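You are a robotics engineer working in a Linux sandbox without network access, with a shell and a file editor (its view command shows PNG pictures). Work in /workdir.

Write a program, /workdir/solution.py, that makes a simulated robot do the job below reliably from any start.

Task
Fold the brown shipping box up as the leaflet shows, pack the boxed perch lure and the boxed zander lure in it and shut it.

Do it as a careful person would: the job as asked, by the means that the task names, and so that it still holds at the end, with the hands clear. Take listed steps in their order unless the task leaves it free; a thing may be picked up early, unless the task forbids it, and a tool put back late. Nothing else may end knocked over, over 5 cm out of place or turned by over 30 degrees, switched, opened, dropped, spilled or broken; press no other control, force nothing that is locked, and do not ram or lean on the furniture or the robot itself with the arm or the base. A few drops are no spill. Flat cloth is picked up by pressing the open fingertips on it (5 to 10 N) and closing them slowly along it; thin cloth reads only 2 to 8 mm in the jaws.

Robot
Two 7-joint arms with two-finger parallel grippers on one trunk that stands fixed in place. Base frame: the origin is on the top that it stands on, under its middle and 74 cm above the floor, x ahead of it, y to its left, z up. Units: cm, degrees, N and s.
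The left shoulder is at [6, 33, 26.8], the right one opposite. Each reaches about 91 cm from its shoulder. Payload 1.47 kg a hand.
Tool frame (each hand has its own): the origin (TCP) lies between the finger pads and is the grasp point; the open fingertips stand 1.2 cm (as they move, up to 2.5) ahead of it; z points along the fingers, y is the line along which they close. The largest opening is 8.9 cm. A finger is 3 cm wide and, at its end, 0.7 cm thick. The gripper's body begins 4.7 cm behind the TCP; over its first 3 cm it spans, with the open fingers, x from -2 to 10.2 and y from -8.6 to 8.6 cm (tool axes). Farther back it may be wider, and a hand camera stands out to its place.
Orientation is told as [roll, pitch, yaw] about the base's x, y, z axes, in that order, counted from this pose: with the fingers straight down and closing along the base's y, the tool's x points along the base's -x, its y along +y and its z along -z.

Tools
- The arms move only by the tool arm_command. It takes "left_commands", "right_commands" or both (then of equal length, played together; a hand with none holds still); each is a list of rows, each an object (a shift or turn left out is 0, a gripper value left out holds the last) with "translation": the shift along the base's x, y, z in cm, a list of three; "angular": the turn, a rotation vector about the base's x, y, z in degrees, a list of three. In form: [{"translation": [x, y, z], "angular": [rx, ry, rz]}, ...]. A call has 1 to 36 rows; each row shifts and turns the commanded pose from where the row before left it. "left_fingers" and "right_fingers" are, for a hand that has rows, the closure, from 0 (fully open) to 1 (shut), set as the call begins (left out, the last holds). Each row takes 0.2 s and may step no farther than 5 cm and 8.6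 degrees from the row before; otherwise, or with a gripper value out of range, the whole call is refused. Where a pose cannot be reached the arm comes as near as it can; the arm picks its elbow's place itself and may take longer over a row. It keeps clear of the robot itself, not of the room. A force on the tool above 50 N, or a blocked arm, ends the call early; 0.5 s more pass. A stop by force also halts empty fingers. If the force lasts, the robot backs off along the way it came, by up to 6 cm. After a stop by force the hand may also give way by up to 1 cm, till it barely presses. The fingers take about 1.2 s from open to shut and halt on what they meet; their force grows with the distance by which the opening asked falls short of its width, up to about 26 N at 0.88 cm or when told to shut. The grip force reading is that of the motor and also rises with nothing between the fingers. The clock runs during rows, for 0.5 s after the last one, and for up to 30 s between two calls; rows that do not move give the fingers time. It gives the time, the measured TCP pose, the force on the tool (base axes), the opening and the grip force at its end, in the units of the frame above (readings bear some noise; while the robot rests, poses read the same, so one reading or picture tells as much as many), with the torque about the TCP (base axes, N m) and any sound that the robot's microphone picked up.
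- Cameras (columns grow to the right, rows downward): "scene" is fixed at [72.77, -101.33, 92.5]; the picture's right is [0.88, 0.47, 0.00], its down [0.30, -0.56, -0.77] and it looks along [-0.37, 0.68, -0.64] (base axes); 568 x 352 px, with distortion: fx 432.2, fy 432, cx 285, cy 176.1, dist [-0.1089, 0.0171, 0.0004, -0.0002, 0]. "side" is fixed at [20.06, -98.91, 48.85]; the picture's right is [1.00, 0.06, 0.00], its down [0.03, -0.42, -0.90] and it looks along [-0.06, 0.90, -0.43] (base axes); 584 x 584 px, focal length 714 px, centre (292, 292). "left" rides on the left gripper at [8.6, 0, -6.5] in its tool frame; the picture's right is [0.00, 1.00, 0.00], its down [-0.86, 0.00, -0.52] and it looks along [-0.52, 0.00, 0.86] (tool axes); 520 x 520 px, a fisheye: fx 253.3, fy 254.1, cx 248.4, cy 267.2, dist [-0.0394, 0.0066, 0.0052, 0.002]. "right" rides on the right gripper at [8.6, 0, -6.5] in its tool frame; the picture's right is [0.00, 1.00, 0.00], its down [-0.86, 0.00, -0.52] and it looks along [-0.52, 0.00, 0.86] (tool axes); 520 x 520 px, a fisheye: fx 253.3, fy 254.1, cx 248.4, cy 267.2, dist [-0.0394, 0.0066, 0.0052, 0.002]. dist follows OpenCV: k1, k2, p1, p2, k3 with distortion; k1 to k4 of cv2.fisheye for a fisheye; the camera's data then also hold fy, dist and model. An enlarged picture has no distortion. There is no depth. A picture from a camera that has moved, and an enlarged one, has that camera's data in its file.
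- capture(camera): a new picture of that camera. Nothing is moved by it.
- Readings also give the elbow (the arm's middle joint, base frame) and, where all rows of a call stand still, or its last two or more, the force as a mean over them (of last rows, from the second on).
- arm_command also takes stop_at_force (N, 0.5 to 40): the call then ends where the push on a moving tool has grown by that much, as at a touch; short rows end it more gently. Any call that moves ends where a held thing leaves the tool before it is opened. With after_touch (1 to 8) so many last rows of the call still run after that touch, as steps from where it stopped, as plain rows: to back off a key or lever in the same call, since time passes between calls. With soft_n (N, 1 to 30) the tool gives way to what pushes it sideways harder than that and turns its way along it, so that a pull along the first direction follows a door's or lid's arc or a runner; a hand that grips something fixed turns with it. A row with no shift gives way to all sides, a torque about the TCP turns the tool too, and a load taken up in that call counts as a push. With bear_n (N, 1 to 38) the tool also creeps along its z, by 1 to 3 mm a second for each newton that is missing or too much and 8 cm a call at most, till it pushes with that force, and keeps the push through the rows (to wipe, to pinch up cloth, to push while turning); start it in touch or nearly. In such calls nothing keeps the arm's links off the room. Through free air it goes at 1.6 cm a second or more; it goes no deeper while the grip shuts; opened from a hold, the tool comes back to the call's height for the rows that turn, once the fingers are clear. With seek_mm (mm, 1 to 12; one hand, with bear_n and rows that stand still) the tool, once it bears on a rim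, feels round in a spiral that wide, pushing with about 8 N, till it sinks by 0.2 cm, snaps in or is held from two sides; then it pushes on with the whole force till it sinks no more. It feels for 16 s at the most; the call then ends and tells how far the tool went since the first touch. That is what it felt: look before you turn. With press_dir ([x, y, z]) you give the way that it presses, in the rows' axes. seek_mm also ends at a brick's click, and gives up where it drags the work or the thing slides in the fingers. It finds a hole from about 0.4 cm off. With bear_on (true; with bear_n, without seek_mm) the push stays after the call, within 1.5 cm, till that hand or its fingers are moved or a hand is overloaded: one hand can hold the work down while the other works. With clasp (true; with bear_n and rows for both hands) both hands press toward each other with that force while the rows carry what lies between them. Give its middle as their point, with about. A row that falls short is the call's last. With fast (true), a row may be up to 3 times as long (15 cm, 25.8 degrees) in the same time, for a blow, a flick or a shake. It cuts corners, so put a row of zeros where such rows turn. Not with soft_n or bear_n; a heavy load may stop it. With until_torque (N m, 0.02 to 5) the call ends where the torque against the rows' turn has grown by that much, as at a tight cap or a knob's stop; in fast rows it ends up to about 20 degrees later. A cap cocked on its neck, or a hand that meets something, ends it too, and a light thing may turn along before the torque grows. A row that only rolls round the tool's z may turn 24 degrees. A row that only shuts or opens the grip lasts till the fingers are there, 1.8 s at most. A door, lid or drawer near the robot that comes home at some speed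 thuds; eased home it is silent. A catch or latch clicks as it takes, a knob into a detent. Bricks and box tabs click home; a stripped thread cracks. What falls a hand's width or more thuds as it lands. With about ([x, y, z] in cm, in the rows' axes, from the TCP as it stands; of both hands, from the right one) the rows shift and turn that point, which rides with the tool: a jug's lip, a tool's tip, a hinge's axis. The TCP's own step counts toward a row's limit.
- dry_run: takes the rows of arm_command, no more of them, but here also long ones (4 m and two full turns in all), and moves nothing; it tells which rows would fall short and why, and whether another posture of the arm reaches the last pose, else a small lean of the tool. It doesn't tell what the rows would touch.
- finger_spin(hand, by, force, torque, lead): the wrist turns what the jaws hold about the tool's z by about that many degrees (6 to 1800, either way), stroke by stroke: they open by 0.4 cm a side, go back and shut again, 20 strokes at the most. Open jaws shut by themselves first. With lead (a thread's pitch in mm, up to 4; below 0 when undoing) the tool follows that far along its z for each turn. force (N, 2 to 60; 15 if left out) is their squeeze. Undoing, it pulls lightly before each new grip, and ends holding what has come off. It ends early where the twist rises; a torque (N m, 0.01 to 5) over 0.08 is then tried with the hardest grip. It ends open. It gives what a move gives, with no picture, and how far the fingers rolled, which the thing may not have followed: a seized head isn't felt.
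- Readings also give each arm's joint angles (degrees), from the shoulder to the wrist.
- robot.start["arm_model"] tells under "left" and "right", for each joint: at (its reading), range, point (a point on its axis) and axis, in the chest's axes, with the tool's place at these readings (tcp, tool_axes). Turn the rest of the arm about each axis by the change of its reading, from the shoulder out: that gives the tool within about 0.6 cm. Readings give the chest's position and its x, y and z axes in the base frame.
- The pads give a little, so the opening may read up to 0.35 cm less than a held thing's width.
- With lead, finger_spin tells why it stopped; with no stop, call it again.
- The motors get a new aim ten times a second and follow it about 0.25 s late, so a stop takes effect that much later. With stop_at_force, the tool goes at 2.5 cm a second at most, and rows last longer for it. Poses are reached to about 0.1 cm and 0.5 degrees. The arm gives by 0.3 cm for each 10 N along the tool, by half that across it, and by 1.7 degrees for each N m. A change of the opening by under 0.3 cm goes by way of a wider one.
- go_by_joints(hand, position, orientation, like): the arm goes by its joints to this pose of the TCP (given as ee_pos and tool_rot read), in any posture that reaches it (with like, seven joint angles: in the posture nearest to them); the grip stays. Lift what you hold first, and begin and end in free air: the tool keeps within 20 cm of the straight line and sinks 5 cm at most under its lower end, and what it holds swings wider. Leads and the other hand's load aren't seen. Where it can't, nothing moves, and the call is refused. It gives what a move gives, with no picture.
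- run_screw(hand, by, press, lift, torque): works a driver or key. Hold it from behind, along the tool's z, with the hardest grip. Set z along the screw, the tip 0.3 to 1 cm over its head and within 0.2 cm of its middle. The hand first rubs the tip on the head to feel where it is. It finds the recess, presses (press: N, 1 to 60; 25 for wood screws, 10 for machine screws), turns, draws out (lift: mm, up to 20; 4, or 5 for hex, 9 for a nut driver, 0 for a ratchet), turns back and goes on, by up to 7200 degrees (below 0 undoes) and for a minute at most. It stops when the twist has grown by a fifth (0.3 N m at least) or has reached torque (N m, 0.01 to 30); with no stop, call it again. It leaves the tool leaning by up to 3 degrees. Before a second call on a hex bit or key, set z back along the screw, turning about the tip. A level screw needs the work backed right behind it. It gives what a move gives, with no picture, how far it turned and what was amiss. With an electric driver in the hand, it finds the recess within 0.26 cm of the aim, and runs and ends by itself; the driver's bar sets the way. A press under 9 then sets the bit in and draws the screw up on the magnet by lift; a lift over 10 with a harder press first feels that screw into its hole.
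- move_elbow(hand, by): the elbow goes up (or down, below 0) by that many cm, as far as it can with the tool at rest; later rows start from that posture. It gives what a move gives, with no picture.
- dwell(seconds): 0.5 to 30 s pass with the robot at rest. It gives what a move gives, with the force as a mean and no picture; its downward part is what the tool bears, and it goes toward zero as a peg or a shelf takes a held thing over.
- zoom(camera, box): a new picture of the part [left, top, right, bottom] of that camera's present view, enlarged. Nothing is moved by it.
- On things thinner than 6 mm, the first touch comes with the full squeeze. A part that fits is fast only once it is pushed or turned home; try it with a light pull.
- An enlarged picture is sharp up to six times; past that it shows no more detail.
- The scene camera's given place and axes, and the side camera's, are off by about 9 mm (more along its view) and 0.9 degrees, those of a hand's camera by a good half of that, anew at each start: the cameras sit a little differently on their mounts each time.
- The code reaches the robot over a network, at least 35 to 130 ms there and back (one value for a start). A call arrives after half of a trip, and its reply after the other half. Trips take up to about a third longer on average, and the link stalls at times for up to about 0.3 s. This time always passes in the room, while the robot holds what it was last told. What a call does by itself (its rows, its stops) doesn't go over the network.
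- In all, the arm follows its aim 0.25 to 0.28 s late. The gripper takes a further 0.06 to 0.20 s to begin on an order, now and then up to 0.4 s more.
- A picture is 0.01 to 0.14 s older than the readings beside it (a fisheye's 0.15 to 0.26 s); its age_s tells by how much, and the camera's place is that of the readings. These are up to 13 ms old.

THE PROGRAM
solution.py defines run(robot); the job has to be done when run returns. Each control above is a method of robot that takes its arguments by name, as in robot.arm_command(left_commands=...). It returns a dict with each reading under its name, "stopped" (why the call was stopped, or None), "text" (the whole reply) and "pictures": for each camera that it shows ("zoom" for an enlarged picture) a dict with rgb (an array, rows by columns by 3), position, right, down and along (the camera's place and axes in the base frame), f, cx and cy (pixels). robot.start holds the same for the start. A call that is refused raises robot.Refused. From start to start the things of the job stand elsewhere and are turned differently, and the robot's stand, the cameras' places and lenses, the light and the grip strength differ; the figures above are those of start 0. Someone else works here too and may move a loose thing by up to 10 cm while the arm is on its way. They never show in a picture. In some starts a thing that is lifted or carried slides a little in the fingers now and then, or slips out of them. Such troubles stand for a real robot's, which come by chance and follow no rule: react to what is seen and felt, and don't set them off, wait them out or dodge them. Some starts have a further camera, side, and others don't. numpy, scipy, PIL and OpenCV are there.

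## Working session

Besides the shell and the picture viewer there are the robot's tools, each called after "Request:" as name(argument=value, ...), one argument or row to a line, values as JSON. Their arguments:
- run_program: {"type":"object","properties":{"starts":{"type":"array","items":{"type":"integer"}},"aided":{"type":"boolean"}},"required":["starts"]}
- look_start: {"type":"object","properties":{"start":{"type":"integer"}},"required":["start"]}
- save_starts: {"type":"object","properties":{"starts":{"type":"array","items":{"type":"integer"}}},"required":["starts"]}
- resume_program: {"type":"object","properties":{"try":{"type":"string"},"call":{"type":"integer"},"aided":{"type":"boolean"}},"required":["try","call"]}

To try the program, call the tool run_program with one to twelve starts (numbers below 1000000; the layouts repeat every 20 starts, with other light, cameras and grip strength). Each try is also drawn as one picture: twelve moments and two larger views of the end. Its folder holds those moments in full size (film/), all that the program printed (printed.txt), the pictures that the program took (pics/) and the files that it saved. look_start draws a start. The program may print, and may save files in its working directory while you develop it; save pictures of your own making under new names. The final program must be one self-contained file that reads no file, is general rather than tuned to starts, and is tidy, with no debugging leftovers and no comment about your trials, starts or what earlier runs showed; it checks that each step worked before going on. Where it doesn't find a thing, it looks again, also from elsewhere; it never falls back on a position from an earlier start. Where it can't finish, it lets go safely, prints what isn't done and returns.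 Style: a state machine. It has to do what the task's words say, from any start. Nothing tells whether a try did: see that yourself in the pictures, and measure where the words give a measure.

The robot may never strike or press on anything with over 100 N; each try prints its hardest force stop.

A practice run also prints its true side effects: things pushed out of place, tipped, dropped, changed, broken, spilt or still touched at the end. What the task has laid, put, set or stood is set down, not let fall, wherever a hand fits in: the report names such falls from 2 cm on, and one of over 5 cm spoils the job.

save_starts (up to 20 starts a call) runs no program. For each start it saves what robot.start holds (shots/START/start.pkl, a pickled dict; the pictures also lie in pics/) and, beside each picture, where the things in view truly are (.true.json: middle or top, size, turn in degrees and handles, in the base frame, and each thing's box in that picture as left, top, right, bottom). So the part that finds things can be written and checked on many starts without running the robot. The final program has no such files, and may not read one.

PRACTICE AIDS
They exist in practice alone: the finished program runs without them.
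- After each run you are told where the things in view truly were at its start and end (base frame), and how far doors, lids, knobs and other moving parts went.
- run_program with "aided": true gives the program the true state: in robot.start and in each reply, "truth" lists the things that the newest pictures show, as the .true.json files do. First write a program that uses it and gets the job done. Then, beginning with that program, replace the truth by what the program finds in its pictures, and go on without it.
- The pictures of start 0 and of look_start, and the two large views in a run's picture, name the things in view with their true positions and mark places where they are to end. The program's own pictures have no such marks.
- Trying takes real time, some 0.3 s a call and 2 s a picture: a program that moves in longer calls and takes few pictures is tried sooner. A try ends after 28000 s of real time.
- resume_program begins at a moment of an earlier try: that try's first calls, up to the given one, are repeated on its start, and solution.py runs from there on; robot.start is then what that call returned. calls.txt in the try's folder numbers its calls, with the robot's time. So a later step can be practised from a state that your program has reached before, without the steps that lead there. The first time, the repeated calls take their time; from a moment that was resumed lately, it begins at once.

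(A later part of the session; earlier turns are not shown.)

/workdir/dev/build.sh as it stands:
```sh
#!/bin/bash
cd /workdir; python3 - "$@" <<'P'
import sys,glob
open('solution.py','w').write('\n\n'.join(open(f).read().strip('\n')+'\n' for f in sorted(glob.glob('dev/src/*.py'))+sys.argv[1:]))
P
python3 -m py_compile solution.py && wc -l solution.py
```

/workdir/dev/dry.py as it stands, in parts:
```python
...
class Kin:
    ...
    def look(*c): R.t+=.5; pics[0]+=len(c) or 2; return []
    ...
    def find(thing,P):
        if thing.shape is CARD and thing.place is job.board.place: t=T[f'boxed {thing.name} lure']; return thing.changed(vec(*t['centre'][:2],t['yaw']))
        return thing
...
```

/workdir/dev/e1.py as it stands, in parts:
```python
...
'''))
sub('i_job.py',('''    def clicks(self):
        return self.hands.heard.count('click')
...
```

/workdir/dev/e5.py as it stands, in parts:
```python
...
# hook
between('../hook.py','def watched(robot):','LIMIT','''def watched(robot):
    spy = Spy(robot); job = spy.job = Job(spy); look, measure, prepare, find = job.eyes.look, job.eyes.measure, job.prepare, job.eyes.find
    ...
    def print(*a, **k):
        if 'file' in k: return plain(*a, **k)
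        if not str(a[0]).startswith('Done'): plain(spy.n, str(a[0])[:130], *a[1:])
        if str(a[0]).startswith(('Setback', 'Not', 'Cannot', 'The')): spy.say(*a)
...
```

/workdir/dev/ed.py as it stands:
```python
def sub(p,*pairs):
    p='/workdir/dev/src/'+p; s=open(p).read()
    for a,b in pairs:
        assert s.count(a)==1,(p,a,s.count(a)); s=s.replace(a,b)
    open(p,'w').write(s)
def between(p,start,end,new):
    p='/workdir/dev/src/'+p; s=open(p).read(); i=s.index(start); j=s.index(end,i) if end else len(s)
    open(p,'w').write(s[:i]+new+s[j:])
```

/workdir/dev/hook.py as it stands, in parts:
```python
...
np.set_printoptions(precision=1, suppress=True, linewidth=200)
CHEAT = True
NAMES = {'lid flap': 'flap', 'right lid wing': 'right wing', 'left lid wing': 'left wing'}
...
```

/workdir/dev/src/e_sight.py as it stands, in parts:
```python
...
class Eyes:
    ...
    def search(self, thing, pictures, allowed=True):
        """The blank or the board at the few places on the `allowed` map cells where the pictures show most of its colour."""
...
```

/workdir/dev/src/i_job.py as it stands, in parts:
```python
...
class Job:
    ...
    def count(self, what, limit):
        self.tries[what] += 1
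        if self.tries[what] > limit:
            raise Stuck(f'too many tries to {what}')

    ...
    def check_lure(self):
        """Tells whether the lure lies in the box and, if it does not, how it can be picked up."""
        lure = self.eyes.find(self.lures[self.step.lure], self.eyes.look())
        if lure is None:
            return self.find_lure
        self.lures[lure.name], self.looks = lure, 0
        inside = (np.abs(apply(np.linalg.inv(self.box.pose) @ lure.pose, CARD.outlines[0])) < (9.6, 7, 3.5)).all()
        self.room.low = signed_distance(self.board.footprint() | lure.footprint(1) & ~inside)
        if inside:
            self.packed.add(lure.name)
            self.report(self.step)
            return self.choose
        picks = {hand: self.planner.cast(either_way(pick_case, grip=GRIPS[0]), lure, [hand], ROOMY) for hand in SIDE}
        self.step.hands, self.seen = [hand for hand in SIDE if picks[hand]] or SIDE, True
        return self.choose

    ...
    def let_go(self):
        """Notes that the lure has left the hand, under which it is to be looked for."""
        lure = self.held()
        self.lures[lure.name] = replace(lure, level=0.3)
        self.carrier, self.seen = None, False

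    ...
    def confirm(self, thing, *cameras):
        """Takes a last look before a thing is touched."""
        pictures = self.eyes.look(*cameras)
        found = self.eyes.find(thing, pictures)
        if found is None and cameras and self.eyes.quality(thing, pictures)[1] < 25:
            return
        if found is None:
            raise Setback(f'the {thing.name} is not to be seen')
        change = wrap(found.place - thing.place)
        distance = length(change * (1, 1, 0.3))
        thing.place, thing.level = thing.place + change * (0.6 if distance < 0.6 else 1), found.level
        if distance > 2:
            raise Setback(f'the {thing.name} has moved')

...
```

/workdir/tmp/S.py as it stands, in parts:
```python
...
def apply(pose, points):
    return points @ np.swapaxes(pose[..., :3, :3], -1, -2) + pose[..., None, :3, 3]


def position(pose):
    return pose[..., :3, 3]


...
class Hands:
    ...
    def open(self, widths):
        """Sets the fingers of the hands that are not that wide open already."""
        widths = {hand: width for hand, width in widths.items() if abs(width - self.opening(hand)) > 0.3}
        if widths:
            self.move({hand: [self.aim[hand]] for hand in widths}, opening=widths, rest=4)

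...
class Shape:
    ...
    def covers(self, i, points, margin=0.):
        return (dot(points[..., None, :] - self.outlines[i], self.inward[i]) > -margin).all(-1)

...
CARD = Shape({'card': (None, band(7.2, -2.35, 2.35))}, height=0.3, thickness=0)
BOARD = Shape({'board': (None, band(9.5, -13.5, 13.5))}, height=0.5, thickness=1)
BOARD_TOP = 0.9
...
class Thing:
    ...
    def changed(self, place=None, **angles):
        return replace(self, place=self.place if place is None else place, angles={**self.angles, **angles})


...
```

```bash
cd /workdir/dev; cat > /tmp/e.py <<'E'
from ed import *
sub('i_job.py',('''        lure = self.eyes.find(self.lures[self.step.lure], self.eyes.look())
        if lure is None:
            return self.find_lure
        self.lures[lure.name], self.looks = lure, 0
        inside = (np.abs(apply(np.linalg.inv(self.box.pose) @ lure.pose, CARD.outlines[0])) < (9.6, 7, 3.5)).all()
''','''        pictures, last = self.eyes.look(), replace(self.lures[self.step.lure], behind=self.box)
        guesses = [last, *(last.changed(thing.place) for thing in (self.box, self.board) if self.looks > 2)]
        lure = next(filter(None, (self.eyes.find(guess, pictures) for guess in guesses)), None)
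        if lure is None:
            return self.find_lure
        lure.level = BOARD_TOP if BOARD.covers(0, apply(np.linalg.inv(self.board.pose), position(lure.pose)[None]))[0] else 0.35
        self.lures[lure.name], self.looks = lure, 0
        inside = (np.abs(apply(np.linalg.inv(self.box.pose) @ lure.pose, CARD.outlines[0])[:, :2]) < (9.6, 7)).all()
'''),("thing.place, thing.level = thing.place + change * (0.6 if distance < 0.6 else 1), found.level","thing.place = thing.place + change * (0.6 if distance < 0.6 else 1)"),
("replace(lure, level=0.3)","replace(lure, level=0.35)"))
sub('../hook.py',("CHEAT = True","CHEAT = False"))
E
PYTHONPATH=. python3 /tmp/e.py; cat dry.py | head -70; ls /workdir/shots | head -30
```

```text
"""kinematic dry run of the whole job with oracle eyes"""
import os; os.environ['OMP_NUM_THREADS']=os.environ['OPENBLAS_NUM_THREADS']='1'
from offline import *
np.set_printoptions(precision=1,suppress=True,linewidth=160)
class Kin:
    class Refused(Exception): pass
    def __init__(s,n):
        s.start=pickle.load(open(f'/workdir/shots/{n}/start.pkl','rb')); s.q={h:vec(*s.start[h+'_joint angles']) for h in SIDE}
        s.cmd={h:tool_pose(h,s.q[h]) for h in SIDE}; s.o={h:8.9 for h in SIDE}; s.f={h:0 for h in SIDE}; s.t=0; s.job=None; s.worst={}; s.start=s.reply(); s.calls=0
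    def reply(s,text=''):
        r={'stopped':None,'text':text,'clock':s.t}
        for h in SIDE:
            r[h+'_ee_pos']=position(s.cmd[h]); r[h+'_tool_rot']=Rotation.from_matrix((s.cmd[h]@FINGERS_DOWN)[:3,:3]).as_euler('xyz',degrees=True)
            r[h+'_joint angles']=s.q[h]; r[h+'_opening']=s.o[h]; r[h+'_force']=[0,0,s.f[h]]
        return r
    def watch(s,together):
        b={h:arm_balls(h,s.q[h]) for h in SIDE}
        v={'mutual':mutual_room(b['left'],b['right'],together)}
        for k,f in(('own',lambda h:own_room(b[h])),('room',lambda h:s.job.room.clearance(b[h],True)),('joint',lambda h:joint_room(s.q[h]))): v[k]=min(f(h) for h in SIDE)
        for k in v:
            if s.t>15 and v[k]<s.worst.get(k,(9,))[0]: s.worst[k]=(round(float(v[k]),1),s.job.step.name if s.job.step else '-',together)
    def arm_command(s,**k):
        rows={h:k[h+'_commands'] for h in SIDE if h+'_commands' in k}; s.calls+=1
        for h in rows:
            s.f[h]=k.get('bear_n',0)
            if h+'_fingers' in k:
                w=8.9*(1-k[h+'_fingers']); s.o[h]=w if w>0 else {6.8:4.7,6.5:.9,2.6:.3,3.6:.3}.get(round(s.o[h],1),0)
        n=len(next(iter(rows.values()))); assert 0<n<=36
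        for i in range(n):
            for h in rows:
                t,a=vec(*rows[h][i]['translation']),vec(*rows[h][i].get('angular',[0,0,0])); assert length(t)<=5 and length(a)<=8.6
                if length(t)+length(a)==0: continue
                s.cmd[h]=moved(s.cmd[h],t,a); q=follow(h,s.q[h][None],[s.cmd[h]])[0,0]
                if q[0]==180 or joint_room(q+(0,0,0,15*(q[3]<90),0,0,0))<-1.5: print('   SHORT',h,s.q[h],q,t,a,i,n); s.cmd[h]=tool_pose(h,s.q[h]); return s.reply('out of reach')
                s.q[h]=q
            s.t+=max(.2,length(t)/2.5 if 'stop_at_force' in k else 0)
            if i%3==0: s.watch(True)
        s.t+=.7; return s.reply()
    def go_by_joints(s,hand,position,orientation,like):
        pose=shift(vec(*position)); pose[:3,:3]=Rotation.from_euler('xyz',orientation,degrees=True).as_matrix(); s.cmd[hand]=pose@FINGERS_DOWN; s.calls+=1
        q=follow(hand,vec(*like)[None],[s.cmd[hand]])[0,0]; s.t+=1+abs(q-s.q[hand]).max()/60
        for s.q[hand] in np.linspace(s.q[hand],q,12): s.watch(False)
        s.f[hand]=0; return s.reply()
    def dry_run(s,**k): return {'text':''}
    def dwell(s,seconds): s.t+=seconds; s.calls+=1; return s.reply()
ONLY=eval(os.environ.get('ONLY','None'))
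def dry(n):
    R=Kin(n); job=R.job=Job(R); M=pickle.load(open(f'/workdir/tmp/room{n}.pkl','rb')); T=survey.truth(n); e=job.eyes; pics=[0]
    def look(*c): R.t+=.5; pics[0]+=len(c) or 2; return []
    def search(thing,P,allowed=True):
        if thing.shape is BOARD: t=T['order board']; return [thing.changed(vec(*t['centre'][:2],t['yaw']))]
        return [thing.changed(M['box'])]
    def find(thing,P):
        if thing.shape is CARD and thing.place is job.board.place: t=T[f'boxed {thing.name} lure']; return thing.changed(vec(*t['centre'][:2],t['yaw']))
        return thing
    def chart(room,eyes,P,box,board):
        for k in ('off_table','tall','low','walls','leaning'): setattr(room,k,M[k])
    e.look=look; e.search=search; e.calibrate=lambda P:Thing('box',BLANK,M['box'],angles={k:v for stage in stages()[:ONLY[0] if ONLY else 0] for st in stage for k,v in st.leaves.items()}) if not ONLY else Thing('box',BLANK,vec(26,-4,0)*(1,np.sign(T['order board']['centre'][1]),1),angles={k:v for stage in stages()[:ONLY[0]] for st in stage for k,v in st.leaves.items()}); e.fit=lambda t,*a,**k:t; e.measure=lambda t,*a:(t,99); e.find=find; job.hands.heard='click'; e.quality=lambda *a:(1,100); S.chart=chart
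    play=job.prepare; t0=time.process_time(); log=[]
    def logged(plan,thing):
        if plan: 
            f=getattr(plan.recipe,'func',plan.recipe).__name__
            log.append((f"{f.split('_')[0].upper()}" if f in('slide_box','drag_blank') else ''.join(w[0] for w in job.step.name.split()[2:]) if f!='pick_case' else 'pick'+str(plan.recipe.keywords['grip']).replace(' ','').replace('(0,0)',''))+':'+plan.hands[0][0]+'!'*int(sum(j[5]<0 for j in plan.joints)))
        return play(plan,thing)
    job.prepare=logged; rel=job.relocate
    def relocate(*a):
        r=rel(*a); log[-1]+=str(tuple(np.round(wrap(job.box.place)).astype(int).tolist())).replace(' ',''); return r
    job.relocate=relocate
    S.print=lambda *a:None if str(a[0]).startswith('Done') else log.append('<<'+str(a[0])+'>>')
    if ONLY: job.stages=job.stages[ONLY[0]:ONLY[1]]
0
1
10
11
12
13
14
15
16
17
18
19
2
3
4
5
6
7
8
9
```

```bash
cd /workdir/dev; ONLY=5,7 timeout 300 python3 dry.py 2 2>&1 | tail -3; ./build.sh dev/hook.py; (nohup python3 dry.py 0 1 2 3 4 6 7 8 9 10 11 12 14 15 17 18 19 > /workdir/tmp/dB.txt 2>&1 &)
```

```text
2 cpu 5s robot 148s calls 61 pics 26 pick(-4.5,-18):r ASIDE[26, -24, -90] pick:r! pl:r! pick:r zl:r <<The box is folded, packed and shut.>> 
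     {}
2127 solution.py
```

Request:
run_program(
  starts=[22,30,25,21],
  aided=true,
)

```text
start 22: the program ran to its end; ended at 81 s after 36 calls; force stops 0; side effects: none; picture: runs/057_start22/film.png
truly, at the start (base frame, cm): brown shipping box middle [21.5, -2.6, 0.2], turned 113.0 degrees; boxed perch lure middle [18.7, 31.3, 1.9], turned -89.0 degrees; brown shipping box inside top [21.3, -2.7, 0.3], turned 113.0 degrees; boxed zander lure middle [27.3, 31.3, 1.9], turned -89.0 degrees; boxed roach lure middle [35.9, 31.4, 1.9], turned -89.0 degrees; brown shipping box inner wall middle [36.6, 3.9, 0.2], turned to 0.0 degrees (shut 90.0, open 0.0); brown shipping box wall top middle [33.5, 2.6, 0.2], turned to 0.0 degrees (shut 90.0, open 0.0); order board middle [26.5, 31.3, 0.6], turned -89.0 degrees; brown shipping box front wall middle [30.4, 1.2, 0.2], turned to -0.0 degrees (shut 90.0, open 0.0); brown shipping box left front ear middle [34.9, -10.4, 0.2], turned to -0.0 degrees (shut 90.0, open 0.0); brown shipping box right front ear middle [25.1, 12.5, 0.2], turned to -0.0 degrees (shut 90.0, open 0.0); brown shipping box left side middle [26.4, -14.1, 0.2], turned to -0.0 degrees (shut 90.0, open 0.0); brown shipping box right side middle [16.6, 8.8, 0.2], turned to -0.0 degrees (shut 90.0, open 0.0)
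truly, at the end (base frame, cm): brown shipping box middle [21.5, -2.6, 0.2], turned 114.0 degrees; boxed perch lure middle [18.7, 31.3, 1.9], turned -89.0 degrees; brown shipping box inside top [21.3, -2.7, 0.3], turned 114.0 degrees; boxed zander lure middle [27.3, 31.3, 1.9], turned -89.0 degrees; brown shipping box left side middle [25.3, -11.4, 3.2], turned to 86.1 degrees (shut 90.0, open 0.0); brown shipping box left front ear middle [34.1, -8.7, 3.1], turned to -19.2 degrees (shut 90.0, open 0.0); brown shipping box back wall middle [12.6, -6.6, 0.2], turned to -0.0 degrees (shut 90.0, open 0.0); brown shipping box left back ear middle [17.4, -16.0, 3.1], turned to -19.2 degrees (shut 90.0, open 0.0); brown shipping box right side middle [16.5, 8.8, 0.2], turned to 0.1 degrees (shut 90.0, open 0.0); brown shipping box right back ear middle [8.0, 5.0, 0.2], turned to 0.1 degrees (shut 90.0, open 0.0); brown shipping box front wall middle [30.4, 1.3, 0.2], turned to 0.0 degrees (shut 90.0, open 0.0); brown shipping box lid middle [4.2, -10.2, 0.2], turned to -0.0 degrees (shut 90.0, open 0.0); brown shipping box right front ear middle [25.0, 12.5, 0.2], turned to -0.0 degrees (shut 90.0, open 0.0); brown shipping box wall top middle [33.5, 2.6, 0.2], turned to -0.0 degrees (shut 90.0, open 0.0); brown shipping box inner wall middle [36.6, 4.0, 0.2], turned to -0.0 degrees (shut 90.0, open 0.0); brown shipping box left lid wing middle [8.4, -20.6, 0.2], turned to -0.0 degrees (shut 90.0, open 0.0)
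truly, parts that move: brown shipping box inner wall turns from 90 (shut) to 0 (open) degrees: 0 at the start, 0 to 0 on the way, -0 at the end; brown shipping box wall top turns from 90 (shut) to 0 (open) degrees: 0 at the start, 0 to 0 on the way, -0 at the end; brown shipping box front wall turns from 90 (shut) to 0 (open) degrees: -0 at the start, -0 to -0 on the way, 0 at the end; brown shipping box left front ear turns from 90 (shut) to 0 (open) degrees: -0 at the start, -42.9 to -0 on the way, -19.2 at the end; brown shipping box right front ear turns from 90 (shut) to 0 (open) degrees: -0 at the start, -0 to -0 on the way, -0 at the end; brown shipping box left side turns from 90 (shut) to 0 (open) degrees: -0 at the start, -0 to 150.7 on the way, 86.1 at the end; brown shipping box right side turns from 90 (shut) to 0 (open) degrees: -0 at the start, -0 to 0.1 on the way, 0.1 at the end; brown shipping box right back ear turns from 90 (shut) to 0 (open) degrees: 0 at the start, 0 to 0.1 on the way, 0.1 at the end
36 CRASH         ~~~~~~~~~~~~~~~~~^^^^^^^^^^^^^^^^^^^^^^^^^^^^^^^^^
  File "solution.py", line 2081, in my_measure
    line = 'measure ' + ' '.join(f'{short(n)} {got.angles[n]:.0f}/{true.get(n, np.nan):.0f}' for n in states[0]) + f' lead {lead:.0f}' + ' OFF' * (off > 8); spy.say(line)
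                                                                                                                                         ~~~~~~~^~~~~~~~~~~
TypeError: can't multiply sequence by non-int of type 'numpy.bool'

start 30: the program ran to its end; ended at 133 s after 73 calls; force stops 1, the hardest at 54 N; side effects: none; picture: runs/057_start30/film.png
truly, at the start (base frame, cm): brown shipping box middle [8.3, 15.3, 0.2], turned 92.0 degrees; boxed perch lure middle [17.6, 53.5, 1.9], turned 84.0 degrees; brown shipping box inside top [8.1, 15.3, 0.3], turned 92.0 degrees; boxed zander lure middle [9.0, 54.3, 1.9], turned 84.0 degrees; boxed roach lure middle [0.5, 55.2, 1.9], turned 84.0 degrees; order board middle [9.8, 54.3, 0.6], turned 84.0 degrees; brown shipping box inner wall middle [24.7, 15.8, 0.2], turned to -0.0 degrees (shut 90.0, open 0.0); brown shipping box wall top middle [21.4, 15.7, 0.2], turned to -0.0 degrees (shut 90.0, open 0.0); brown shipping box left front ear middle [17.9, 3.1, 0.2], turned to -0.0 degrees (shut 90.0, open 0.0); brown shipping box front wall middle [18.0, 15.6, 0.2], turned to -0.0 degrees (shut 90.0, open 0.0)
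truly, at the end (base frame, cm): brown shipping box middle [22.9, 7.2, 0.2], turned 82.0 degrees; boxed perch lure middle [17.6, 53.5, 1.9], turned 84.0 degrees; brown shipping box inside top [22.7, 7.2, 0.3], turned 82.0 degrees; boxed zander lure middle [9.0, 54.3, 1.9], turned 84.0 degrees; brown shipping box back wall middle [13.2, 8.5, 0.2], turned to 0.0 degrees (shut 90.0, open 0.0); brown shipping box left side middle [21.2, -4.7, 1.8], turned to 31.9 degrees (shut 90.0, open 0.0); brown shipping box left back ear middle [12.1, -3.4, 1.8], turned to 0.2 degrees (shut 90.0, open 0.0); brown shipping box front wall middle [32.5, 5.9, 0.2], turned to -0.0 degrees (shut 90.0, open 0.0); brown shipping box right side middle [24.5, 19.6, 0.2], turned to 0.5 degrees (shut 90.0, open 0.0); brown shipping box left front ear middle [30.4, -5.9, 1.8], turned to 0.0 degrees (shut 90.0, open 0.0); brown shipping box right back ear middle [15.4, 20.8, 0.2], turned to 0.1 degrees (shut 90.0, open 0.0); brown shipping box wall top middle [35.9, 5.4, 0.2], turned to 0.4 degrees (shut 90.0, open 0.0); brown shipping box right front ear middle [33.7, 18.3, 0.2], turned to 0.0 degrees (shut 90.0, open 0.0); brown shipping box lid middle [4.1, 9.8, 0.2], turned to -0.0 degrees (shut 90.0, open 0.0); brown shipping box inner wall middle [39.2, 5.0, 0.2], turned to 0.0 degrees (shut 90.0, open 0.0); brown shipping box left lid wing middle [2.3, -1.3, 0.2], turned to 0.1 degrees (shut 90.0, open 0.0)
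truly, parts that move: brown shipping box inner wall turns from 90 (shut) to 0 (open) degrees: -0 at the start, -0 to -0 on the way, 0 at the end; brown shipping box wall top turns from 90 (shut) to 0 (open) degrees: -0 at the start, -0 to 0.4 on the way, 0.4 at the end; brown shipping box left front ear turns from 90 (shut) to 0 (open) degrees: -0 at the start, -0 to 0.1 on the way, 0 at the end; brown shipping box front wall turns from 90 (shut) to 0 (open) degrees: -0 at the start, -0 to -0 on the way, -0 at the end; brown shipping box right front ear turns from 90 (shut) to 0 (open) degrees: -0 at the start, -0 to -0 on the way, 0 at the end; brown shipping box right side turns from 90 (shut) to 0 (open) degrees: -0 at the start, -0 to 0.5 on the way, 0.5 at the end; brown shipping box left side turns from 90 (shut) to 0 (open) degrees: -0 at the start, -0 to 48.9 on the way, 31.9 at the end; brown shipping box back wall turns from 90 (shut) to 0 (open) degrees: -0 at the start, -0.1 to 0.1 on the way, 0 at the end
60 Setback: stopped in row 5 (right hand): the force on the tool passed its limit at 54 N (the readings are from after the stop); the
73 CRASH         ~~~~~~~~~~~~~~~~~^^^^^^^^^^^^^^^^^^^^^^^^^^^^^^^^^
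  File "solution.py", line 2081, in my_measure
    line = 'measure ' + ' '.join(f'{short(n)} {got.angles[n]:.0f}/{true.get(n, np.nan):.0f}' for n in states[0]) + f' lead {lead:.0f}' + ' OFF' * (off > 8); spy.say(line)
                                                                                                                                         ~~~~~~~^~~~~~~~~~~
TypeError: can't multiply sequence by non-int of type 'numpy.bool'

start 25: the program ran to its end; ended at 82 s after 40 calls; force stops 0; side effects: none; picture: runs/057_start25/film.png
truly, at the start (base frame, cm): brown shipping box middle [9.3, -15.2, 0.2], turned -4.0 degrees; boxed perch lure middle [10.5, -51.1, 1.9], turned -87.0 degrees; brown shipping box inside top [9.3, -15.0, 0.3], turned -4.0 degrees; boxed zander lure middle [19.1, -50.7, 1.9], turned -87.0 degrees; shipping box leaflet middle [52.6, -19.8, 13.3], turned -91.0 degrees; order board middle [18.3, -50.7, 0.6], turned -87.0 degrees; brown shipping box right back ear middle [22.3, -6.8, 0.2], turned to 0.0 degrees (shut 90.0, open 0.0); brown shipping box right lid wing middle [21.7, 3.3, 0.2], turned to 0.0 degrees (shut 90.0, open 0.0); brown shipping box right side middle [21.8, -16.0, 0.2], turned to -0.0 degrees (shut 90.0, open 0.0); boxed roach lure middle [27.7, -50.2, 1.9], turned -87.0 degrees; brown shipping box right front ear middle [21.1, -25.3, 0.2], turned to -0.0 degrees (shut 90.0, open 0.0)
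truly, at the end (base frame, cm): brown shipping box middle [9.2, -15.2, 0.2], turned -4.0 degrees; boxed perch lure middle [10.5, -51.1, 1.9], turned -87.0 degrees; brown shipping box inside top [9.2, -15.0, 0.3], turned -4.0 degrees; boxed zander lure middle [19.1, -50.7, 1.9], turned -87.0 degrees; brown shipping box right side middle [18.9, -15.9, 3.2], turned to 84.2 degrees (shut 90.0, open 0.0); brown shipping box left side middle [-3.2, -14.3, 0.2], turned to 0.1 degrees (shut 90.0, open 0.0); brown shipping box right front ear middle [18.8, -25.1, 3.1], turned to -11.8 degrees (shut 90.0, open 0.0); brown shipping box right back ear middle [20.1, -6.7, 3.1], turned to -11.8 degrees (shut 90.0, open 0.0); brown shipping box left front ear middle [-3.9, -23.6, 0.2], turned to 0.0 degrees (shut 90.0, open 0.0); brown shipping box left back ear middle [-2.6, -5.1, 0.2], turned to 0.1 degrees (shut 90.0, open 0.0); brown shipping box front wall middle [8.5, -24.9, 0.2], turned to 0.0 degrees (shut 90.0, open 0.0); brown shipping box back wall middle [9.9, -5.5, 0.2], turned to 0.0 degrees (shut 90.0, open 0.0); brown shipping box wall top middle [8.3, -28.3, 0.2], turned to -0.0 degrees (shut 90.0, open 0.0); brown shipping box inner wall middle [8.1, -31.6, 0.2], turned to -0.0 degrees (shut 90.0, open 0.0); brown shipping box left lid wing middle [-0.6, 4.8, 0.2], turned to 0.0 degrees (shut 90.0, open 0.0); brown shipping box right lid wing middle [21.7, 3.2, 0.2], turned to 0.0 degrees (shut 90.0, open 0.0)
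truly, parts that move: brown shipping box right back ear turns from 90 (shut) to 0 (open) degrees: 0 at the start, -27.9 to 0 on the way, -11.8 at the end; brown shipping box right lid wing turns from 90 (shut) to 0 (open) degrees: 0 at the start, 0 to 0 on the way, 0 at the end; brown shipping box right side turns from 90 (shut) to 0 (open) degrees: -0 at the start, -0 to 147.1 on the way, 84.2 at the end; brown shipping box right front ear turns from 90 (shut) to 0 (open) degrees: -0 at the start, -27.9 to -0 on the way, -11.8 at the end; brown shipping box lid flap turns from 90 (shut) to 0 (open) degrees: -0 at the start, -0 to -0 on the way, -0 at the end; brown shipping box lid turns from 90 (shut) to 0 (open) degrees: -0 at the start, -0 to -0 on the way, -0 at the end; brown shipping box front wall turns from 90 (shut) to 0 (open) degrees: -0 at the start, -0 to -0 on the way, 0 at the end; brown shipping box wall top turns from 90 (shut) to 0 (open) degrees: 0 at the start, 0 to 0 on the way, -0 at the end
40 CRASH         ~~~~~~~~~~~~~~~~~^^^^^^^^^^^^^^^^^^^^^^^^^^^^^^^^^
  File "solution.py", line 2081, in my_measure
    line = 'measure ' + ' '.join(f'{short(n)} {got.angles[n]:.0f}/{true.get(n, np.nan):.0f}' for n in states[0]) + f' lead {lead:.0f}' + ' OFF' * (off > 8); spy.say(line)
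                                                                                                                                         ~~~~~~~^~~~~~~~~~~
TypeError: can't multiply sequence by non-int of type 'numpy.bool'

start 21: the program ran to its end; ended at 104 s after 54 calls; force stops 1, the hardest at 56 N; side effects: none; picture: runs/057_start21/film.png
truly, at the start (base frame, cm): brown shipping box middle [24.9, -8.4, 0.2], turned 80.0 degrees; boxed perch lure middle [29.8, 30.1, 1.9], turned 174.0 degrees; brown shipping box inside top [24.7, -8.4, 0.3], turned 80.0 degrees; boxed zander lure middle [28.9, 21.6, 1.9], turned 174.0 degrees; brown shipping box inner wall middle [41.1, -11.3, 0.2], turned to -0.0 degrees (shut 90.0, open 0.0); brown shipping box wall top middle [37.8, -10.7, 0.2], turned to -0.0 degrees (shut 90.0, open 0.0); brown shipping box front wall middle [34.5, -10.1, 0.2], turned to -0.0 degrees (shut 90.0, open 0.0); brown shipping box right front ear middle [36.2, 2.2, 0.2], turned to -0.0 degrees (shut 90.0, open 0.0); brown shipping box left front ear middle [31.8, -22.3, 0.2], turned to -0.0 degrees (shut 90.0, open 0.0); brown shipping box right side middle [27.1, 3.9, 0.2], turned to -0.0 degrees (shut 90.0, open 0.0); order board middle [29.0, 22.4, 0.6], turned 174.0 degrees; brown shipping box left side middle [22.7, -20.6, 0.2], turned to -0.0 degrees (shut 90.0, open 0.0); boxed roach lure middle [28.0, 13.0, 1.9], turned 174.0 degrees; brown shipping box back wall middle [15.3, -6.6, 0.2], turned to -0.0 degrees (shut 90.0, open 0.0); brown shipping box right back ear middle [18.0, 5.5, 0.2], turned to 0.0 degrees (shut 90.0, open 0.0); brown shipping box left back ear middle [13.6, -19.0, 0.2],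 turned to 0.0 degrees (shut 90.0, open 0.0)
truly, at the end (base frame, cm): brown shipping box middle [31.7, -9.8, 0.2], turned 79.0 degrees; boxed perch lure middle [29.8, 30.1, 1.9], turned 174.0 degrees; brown shipping box inside top [31.5, -9.8, 0.3], turned 79.0 degrees; boxed zander lure middle [28.9, 21.6, 1.9], turned 174.0 degrees; brown shipping box left side middle [29.4, -21.6, 1.7], turned to 30.6 degrees (shut 90.0, open 0.0); brown shipping box left front ear middle [38.5, -23.4, 1.7], turned to 0.2 degrees (shut 90.0, open 0.0); brown shipping box left back ear middle [20.3, -19.8, 1.7], turned to 0.1 degrees (shut 90.0, open 0.0); brown shipping box right side middle [34.1, 2.4, 0.2], turned to 0.8 degrees (shut 90.0, open 0.0); brown shipping box front wall middle [41.3, -11.7, 0.2], turned to 0.0 degrees (shut 90.0, open 0.0); brown shipping box back wall middle [22.2, -7.9, 0.2], turned to 0.0 degrees (shut 90.0, open 0.0); brown shipping box right front ear middle [43.2, 0.6, 0.2], turned to 0.2 degrees (shut 90.0, open 0.0); brown shipping box wall top middle [44.6, -12.4, 0.2], turned to 0.1 degrees (shut 90.0, open 0.0); brown shipping box right back ear middle [25.0, 4.2, 0.2], turned to 0.2 degrees (shut 90.0, open 0.0); brown shipping box inner wall middle [47.9, -13.0, 0.2], turned to 0.0 degrees (shut 90.0, open 0.0); boxed roach lure middle [28.0, 13.0, 1.9], turned 174.0 degrees; brown shipping box left lid wing middle [10.7, -17.1, 0.2], turned to 0.0 degrees (shut 90.0, open 0.0)
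truly, parts that move: brown shipping box inner wall turns from 90 (shut) to 0 (open) degrees: -0 at the start, -0 to -0 on the way, 0 at the end; brown shipping box wall top turns from 90 (shut) to 0 (open) degrees: -0 at the start, -0 to 0.1 on the way, 0.1 at the end; brown shipping box front wall turns from 90 (shut) to 0 (open) degrees: -0 at the start, -0 to -0 on the way, 0 at the end; brown shipping box right front ear turns from 90 (shut) to 0 (open) degrees: -0 at the start, -0 to 0.2 on the way, 0.2 at the end; brown shipping box left front ear turns from 90 (shut) to 0 (open) degrees: -0 at the start, -0 to 0.2 on the way, 0.2 at the end; brown shipping box right side turns from 90 (shut) to 0 (open) degrees: -0 at the start, -0 to 0.8 on the way, 0.8 at the end; brown shipping box left side turns from 90 (shut) to 0 (open) degrees: -0 at the start, -0 to 47.6 on the way, 30.6 at the end; brown shipping box back wall turns from 90 (shut) to 0 (open) degrees: -0 at the start, -0.1 to 0.1 on the way, 0 at the end
48 Setback: stopped in row 6 (right hand): the force on the tool passed its limit at 56 N (the readings are from after the stop); the
54 CRASH         ~~~~~~~~~~~~~~~~~^^^^^^^^^^^^^^^^^^^^^^^^^^^^^^^^^
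  File "solution.py", line 2081, in my_measure
    line = 'measure ' + ' '.join(f'{short(n)} {got.angles[n]:.0f}/{true.get(n, np.nan):.0f}' for n in states[0]) + f' lead {lead:.0f}' + ' OFF' * (off > 8); spy.say(line)
                                                                                                                                         ~~~~~~~^~~~~~~~~~~
TypeError: can't multiply sequence by non-int of type 'numpy.bool'
```

```bash
cd /workdir; sed -i "s/' OFF' \* (off > 8)/' OFF' * bool(off > 8)/" dev/hook.py; grep -v "go_\|dwe" runs/057_start21/log.txt | sed -n 3,48p | cut -c1-230; echo; grep -v "go_\|dwe" runs/057_start30/log.txt | tail -32 | head -16 | cut -c1-230; cat tmp/dB.txt
```

```text
 13    20 track perch moved [ 0.8  7.9 -0.1] error [ 0.   0.2 -0.3] -0.0 quality 0.86 182 
 13    20 track zander moved [-0.1 -0.8 -0.1] error [-0.   0.1 -0.3] -0.0 quality 0.90 192 
 13    20 PLAY drag_blank   right .. at [24.8 -8.4 79.7] score 7.6 cpu 7
 14    30 arm  r* tip[-5.5 -6.3 29. ] F[-0.4  0.9  0.2] o0.0  
 20    37 look3 [24.9 -8.4 80. ]  
 20    37 track box moved [ 0.  -0.1  0.1] error [-0.1 -0.1 -0.3] -0.0 quality 0.97 296 
 21    38 arm  r* tip[ 0.9  2.5 12.3] F[-0.8 -0.4  0.2] o0.0  
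 22    44 arm stop_at_force=6  r* tip[0.9 2.8 1.2] F[ 0.5  0.5 -0.2] o0.0  
 23    46 arm stop_at_force=2  r* tip[0.8 2.7 0.3] F[0.1 0.9 0.2] o0.0  (touch)
 24    48 arm bear_n=8  r* tip[0.9 2.7 0.3] F[-2.   1.8  8.7] o0.0  
 25    55 arm bear_n=8  r* tip[ -5.4 -14.9   0.3] F[0.3 2.2 7. ] o0.0  
 26    56 arm  r* tip[ -5.4 -14.7  16. ] F[ 0.3 -0.4 -0.6] o0.0  
 29    58 look4 [ 31.3 -10.6  80. ]  
 29    58 track box moved [-4.7  4.3 -0.1] error [-0.  -0.1 -0.4] -0.0 quality 0.97 326 
 29    58 PLAY crease raise the left side [2] right .. at [ 31.3 -10.7  79.6] score 5.4 cpu 9
 30    62 arm  l* tip[32.8  2.3 36. ] F[-0.3 -0.1 -0.4] o0.0  
 36    69 look5 [ 31.3 -10.6  80. ]  
 36    69 track box moved [ 0.1  0.  -0.1] error [ 0.  -0.  -0.5] 0.0 quality 0.96 255 
 37    70 arm  l* tip[ 4.3 -3.  12. ] F[ 0.2 -0.2  0.3] o0.0 r* tip[-18.6   0.   10.2] F[0.6 0.3 0.4] o0.0  
 38    75 arm stop_at_force=6  l* tip[ 4.2 -0.3  1.1] F[ 0.1 -0.3  0. ] o0.0  
 39    77 arm stop_at_force=2  l* tip[ 4.3 -0.2  0.7] F[1.  0.4 1. ] o0.0  (touch)
 40    79 arm bear_n=22  l* tip[ 4.2 -0.3  0.6] F[ 4.9  7.1 21.7] o0.0  
 42    80 look6 [ 31.4 -10.7  80. ]  
 42    80 track box moved [ 0.1 -0.1 -0. ] error [-0.  -0.1 -0.5] 0.0 quality 0.94 104 
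 43    85 arm stop_at_force=6  l tip[ 4.1 -0.4  0.6] F[ 4.1  5.7 20.5] o0.0 r* tip[-17.9  -0.1   0.8] F[-0.5 -1.   0.3] o0.0  
 44    87 arm stop_at_force=2  l tip[ 4.1 -0.4  0.6] F[ 5.3  5.9 20.5] o0.0 r* tip[-17.9  -0.2   0.1] F[0.5 0.5 0. ] o0.0  (touch)
 45    89 arm  l tip[ 4.1 -0.4  0.6] F[ 4.8  6.4 20.3] o0.0 r* tip[-17.1   0.1   0.1] F[-1.9  0.2  3.1] o0.0  
 46    91 arm  l tip[ 4.1 -0.4  0.6] F[ 5.2  6.2 20.4] o0.0 r* tip[-17.    0.1   0.1] F[-12.3  -0.    4.5] o0.0  
 47    96 arm  l tip[ 4.3 -0.5  0.6] F[ 6.2  4.6 21.4] o0.0 r* tip[-14.9   0.2   4.6] F[-15.5   3.7  13.3] o0.0  
 48    97 arm  r* tip[-13.3   0.2   5.5] F[-0.3 -0.5  0.2] o0.0  stops so far: 1, the hardest at 56 N stopped in row 6 (right hand): the force on the tool passed its limit at 56 N (the readings are from after the stop); the comman
 48    97 Setback: stopped in row 6 (right hand): the force on the tool passed its limit at 56 N (the readings are from after the stop); the commanded pose is now the measured one.
 50   101 arm  l* tip[ 4.4 -0.5 14.6] F[ 0.3  0.1 -0.2] o0.0  
 51   103 arm  r* tip[-13.4   0.1  14.6] F[ 0.8  0.8 -0.2] o0.0  
 54   104 look7 [31.7 -9.8 79. ] ls=31 
 54   104 track box moved [ 0.3  0.9 -0.8] error [-0.1 -0.  -0.3] 0.0 quality 0.35 274 
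 54   104 Traceback (most recent call last):
  File "solution.py", line 2125, in run
    try: job.run(); job.eyes.look()
         ~~~~~~~^^
  File "solution.py", line 1717, in run
    state = state()
  File "solution.py", line 1809, in examine
    self.box, lead = self.eyes.measure(box, pictures, self.step.states)
                     ~~~~~~~~~~~~~~~~~^^^^^^^^^^^^^^^^^^^^^^^^^^^^^^^^^
  File "solution.py", line 2081, in my_measure
    line = 'measure ' + ' '.join(f'{short(n)} {got.angles[n]:.0f}/{true.get(n, np.nan):.0f}' for n in states[0]) + f' lead {lead:.0f}' + ' OFF' * (off > 8); spy.say(line)

 51    95 arm stop_at_force=2  l* tip[ 4.2 -0.1  0.7] F[0.4 1.4 0.2] o0.0  (touch)
 52    97 arm bear_n=22  l* tip[ 4.2 -0.1  0.6] F[ 3.6  6.  22.3] o0.0  
 54    98 look8 [22.7  6.4 83. ]  
 54    98 track box moved [ 0.1 -0.  -0.2] error [ 0.  -0.  -0.3] -0.0 quality 0.93 71 
 55   103 arm stop_at_force=6  l tip[ 4.2 -0.2  0.6] F[ 3.8  4.9 20.6] o0.0 r* tip[-17.9  -0.1   0.7] F[-0.1 -0.5  1.4] o0.0  
 56   105 arm stop_at_force=2  l tip[ 4.2 -0.2  0.6] F[ 3.5  6.4 19.8] o0.0 r* tip[-17.9  -0.1   0.1] F[-0.4 -0.3  0.5] o0.0  (touch)
 57   107 arm  l tip[ 4.2 -0.2  0.6] F[ 4.2  6.3 21.2] o0.0 r* tip[-17.   -0.2   0.1] F[-3.6 -0.2  5.2] o0.0  
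 58   109 arm  l tip[ 4.2 -0.2  0.6] F[ 3.3  6.9 21.2] o0.0 r* tip[-17.   -0.2   0.1] F[-13.6  -0.9   5.9] o0.0  
 59   113 arm  l tip[ 4.3 -0.2  0.6] F[ 5.8  5.7 20.4] o0.0 r* tip[-14.8  -0.    4.7] F[-16.1   2.1  15.7] o0.0  
 60   115 arm  l tip[ 4.3 -0.3  0.6] F[0.2 0.5 2.5] o0.0 r* tip[-13.3  -0.1   5.6] F[ 0.5 -0.5 -0.4] o0.0  stops so far: 1, the hardest at 54 N stopped in row 5 (right hand): the force on the tool passed its limit at 54 N (the rea
 60   115 Setback: stopped in row 5 (right hand): the force on the tool passed its limit at 54 N (the readings are from after the stop); the commanded pose is now the measured one.
 62   119 arm  l* tip[ 4.3 -0.2 14.5] F[-0.2  0.5  0.5] o0.0  
 63   121 arm  r* tip[-13.3  -0.1  14.7] F[ 0.2  0.2 -0.1] o0.0  
 66   122 look9 [22.9  7.2 82. ] ls=32 
 66   122 LOST box true quality 0.20 213
 70   132 arm  l* tip[ 0.6  1.8 21.2] F[-0.2  0.5 -0.3] o8.9 r* tip[-37.5 -18.2  34.2] F[-0.6 -0.1  0.3] o8.9  
0 cpu 40s robot 928s calls 331 pics 105 DRAG:l(30,-12,-180) ls:r SLIDE:l(30,-9,-70) rs:r lbei:l rbei:r SLIDE:l(33,-6,110) lfei:r rfei:l SLIDE:r(33,-18,20) fw:r rw:l SLIDE:l(33,6,-180) lw:r f:r bw:r pick:r pl:r pick:r zl:r SLIDE:r(30,0,-180) l:r <<The box is folded, packed and shut.>> 
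     {}
1 cpu 34s robot 896s calls 311 pics 101 DRAG:r(36,-15,80) ls:r rs:l rbei:l SLIDE:l(36,-15,100) rfei:l lfei:r SLIDE:l(42,-15,160) lbei:r fw:l lw:r f:r SLIDE:l(27,-6,-80) rw:r SLIDE:l(42,-6,160) bw:r pick:r pl:r pick:r zl:r l:r <<The box is folded, packed and shut.>> 
     {}
2 cpu 42s robot 932s calls 336 pics 105 ls:r SLIDE:l(33,-9,113) rs:l rfei:l lfei:r SLIDE:l(33,3,-107) rbei:r SLIDE:l(39,-6,173) lbei:r fw:l f:r lw:r SLIDE:r(39,-15,13) rw:l SLIDE:r(36,-9,3) bw:l pick(-4.5,-18):r ASIDE[34, -28, 180] pick:r pl:r pick:r zl:r l:l <<The box is folded, packed and shut.>> 
     {'joint': (-1.5, 'raise the back wall', True)}
3 cpu 39s robot 945s calls 341 pics 105 ls:r SLIDE:l(30,-9,-70) rs:r lbei:l rbei:r SLIDE:r(33,-9,100) rfei:l lfei:r SLIDE:r(33,-18,20) fw:r rw:l SLIDE:l(27,-12,-150) f:r lw:l SLIDE:r(33,-6,170) bw:r pick(0,-18):l ASIDE[26, -40, -90] pick:r! pl:r! pick:r zl:r l:r <<The box is folded, packed and shut.>> 
     {}
4 cpu 30s robot 866s calls 302 pics 93 rs:l SLIDE:l(36,-12,169) ls:r lbei:r lfei:l SLIDE:r(36,-24,29) rbei:l rfei:r fw:r f:l rw:l SLIDE:r(36,-3,169) lw:r bw:r pick:r pl:r pick:r zl:r l:r <<The box is folded, packed and shut.>> 
     {}
6 cpu 49s robot 893s calls 318 pics 101 rs:l SLIDE:r(33,-9,103) ls:r rfei:l lfei:r SLIDE:l(33,-6,-87) lbei:l rbei:r SLIDE:l(36,-9,-177) fw:l f:r lw:r SLIDE:r(39,-15,13) rw:l SLIDE:r(36,-9,3) bw:l pick:l pl:l pick:r zl:r l:l <<The box is folded, packed and shut.>> 
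     {'joint': (-1.5, 'raise the back wall', True)}
7 cpu 40s robot 909s calls 323 pics 101 rs:l SLIDE:r(33,-9,104) ls:r rfei:l lfei:r SLIDE:r(33,-18,-66) lbei:l rbei:r SLIDE:r(39,-21,-6) fw:r rw:r SLIDE:l(27,0,-126) lw:l f:r bw:r pick:l! pl:l! pick:r zl:r SLIDE:l(33,-6,-166) l:r <<The box is folded, packed and shut.>> 
     {}
8 cpu 43s robot 900s calls 317 pics 101 DRAG:l(24,-6,176) ls:r SLIDE:l(33,-9,106) rs:l rfei:l lfei:r SLIDE:l(30,6,-114) lbei:l rbei:r SLIDE:l(33,-21,16) fw:r rw:l f:l SLIDE:l(33,6,176) lw:r bw:r pick:r pl:r pick:l! zl:l! l:r <<The box is folded, packed and shut.>> 
     {}
```

```bash
cd /workdir; cat > dev/w9.py <<'E'
import glob,re,sys
for f in sorted(glob.glob('/workdir/runs/'+(sys.argv[1] if len(sys.argv)>1 else '05[1-9]*')+'/log.txt')):
    L=[l for l in open(f).read().split('\n') if ' go_' not in l and ' dwe' not in l]
    for i,l in enumerate(L):
        if 'PLAY crease' in l or 'PLAY fold_front' in l:
            seg=[]
            for m in L[i+1:]:
                if 'PLAY' in m: break
                seg.append(m)
            k=[j for j,m in enumerate(seg) if 'stop_at_force=2' in m]
            if len(k)<2: continue
            out=''
            for m in seg[k[1]:k[1]+7]:
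                g=re.search(r'\* tip\[(.*?)\] F\[(.*?)\]',m)
                if not g: break
                t=[float(x) for x in g[1].split()]; F=[float(x) for x in g[2].split()]; a=1 if abs(t[0])<4 and abs(t[1])>8 else 0
                out+=f' ({abs(t[a]):.1f},{t[2]:.1f}|{abs(F[a]):.0f},{F[2]:.0f})'+'STOP'*('limit' in m)
                if t[2]>3 and out.count(',')>2 and float(re.findall(r',(-?[\d.]+)\|',out)[-2])>3: break
            print(f.split('/')[-2][:3],f.split('/')[-2][9:],' '.join(l.split()[6:10])[:22].ljust(22),out)
E
python3 dev/w9.py
```

```text
057 21 left side [2] right     (17.9,0.1|0,0) (17.1,0.1|2,3) (17.0,0.1|12,4) (14.9,4.6|16,13) (13.3,5.5|0,0)STOP
057 22 left side [1] right     (17.9,0.1|0,1) (17.1,0.1|4,1) (17.1,0.1|16,5) (14.8,4.8|15,14) (7.3,2.5|9,17) (10.0,13.3|0,-0) (2.4,0.7|0,5)
057 25 right side [0] left     (18.0,-0.0|0,0) (17.1,-0.0|2,0) (17.0,0.1|7,1) (17.0,0.1|9,-0) (16.9,0.1|11,0) (15.0,4.5|11,8) (7.4,2.5|5,15)
057 30 left side [2] right     (17.9,0.1|0,0) (17.0,0.1|4,5) (17.0,0.1|14,6) (14.8,4.7|16,16) (13.3,5.6|0,-0)STOP
```

```bash
cd /workdir; ls runs/054_start15 | head -5; grep -n "PLAY" runs/054_start15/log.txt | head -3; sed -n 12,30p runs/054_start15/log.txt | cut -c1-200
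```

```text
calls.txt
film.png
log.txt
look001.pkl
look002.pkl
10: 11    20 PLAY crease raise the right side [1] left .. at [33.  11.2 94.8] score 6.0 cpu 9
37: 36    83 PLAY crease raise the left side [0] right .. at [33.  11.  94.7] score 6.9 cpu 14
64: 61   136 PLAY fold_ear fold the left front ear in [0] right .. at [33.1 11.3 94.3] score 6.9 cpu 22
 13    34 go_  l* tip[18.5  0.  10.2] F[-0.2  0.1  0. ] o0.0 q[-24 -23  29 153  14  63  88] dq0  
 14    39 go_  r* tip[-2.5  2.9 11.9] F[ 0.1  0.4 -0.3] o0.0 q[-42 -12 105 130   0  39  59] dq0  
 16    40 dwe   
 18    40 look3 [33.1 11.2 95. ] 
 18    40 track box moved [ 0.  -0.1  0. ] error [-0.1 -0.2 -0.1] quality 0.68 261 
 19    42 arm  l* tip[18.4  0.  10.2] F[ 0.2  0.6 -0.1] o0.0 r* tip[-2.6  2.9 11.9] F[-0.2 -0.7 -0.3] o0.0  
 20    47 arm stop_at_force=6  r* tip[-2.6  0.3  1.1] F[-0.5 -0.1 -0.3] o0.0  
 21    49 arm bear_n=22  r* tip[-2.5  0.2  0.6] F[-5.9  5.1 21.1] o0.0  
 22    50 dwe  r* tip[-2.5  0.2  0.6] F[-6.3  5.1 22.2] o0.0  
 23    50 look4 [33.2 11.2 95. ] 
 23    50 track box moved [0.1 0.2 0. ] error [-0.1 -0.  -0.1] quality 0.69 120 
 24    55 arm stop_at_force=6  l* tip[17.9 -0.   0.8] F[ 1.1 -0.2  0.8] o0.0 r tip[-2.5  0.2  0.6] F[-5.2  4.3 21.3] o0.0  
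 25    58 arm stop_at_force=2  l* tip[17.8 -0.1  0.1] F[-0.3 -0.1  0.2] o0.0 r tip[-2.5  0.2  0.6] F[-6.5  4.3 21.9] o0.0  (touch)
 26    60 arm  l* tip[17.1 -0.1  0.1] F[5.9 0.2 1.5] o0.0 r tip[-2.5  0.2  0.6] F[-5.4  4.6 20.9] o0.0  
 27    61 arm  l* tip[17.1 -0.1  0.1] F[12.3  0.4  4.4] o0.0 r tip[-2.5  0.2  0.6] F[-5.6  5.3 21.3] o0.0  
 28    66 arm  l* tip[14.6 -0.1  5. ] F[14.1  2.9 12.9] o0.0 r tip[-2.5  0.1  0.6] F[-6.3  4.1 22.7] o0.0  
 29    71 arm  l* tip[ 7.3 -0.1  2.4] F[ 9.2  4.9 17.3] o0.0 r tip[-2.5  0.1  0.6] F[-4.9  3.4 21.1] o0.0  
 30    75 dwe  l* tip[ 7.2 -0.1  2.2] F[4.4 2.5 8.5] o0.0 r* tip[-2.5  0.1  0.6] F[-6.1  4.3 21.7] o0.0  
 31    79 arm  l* tip[13.9  0.1 12.2] F[ 0.1 -0.1 -0.7] o0.0 r tip[-2.5  0.1  0.6] F[-6.4  4.3 20.1] o0.0  
```

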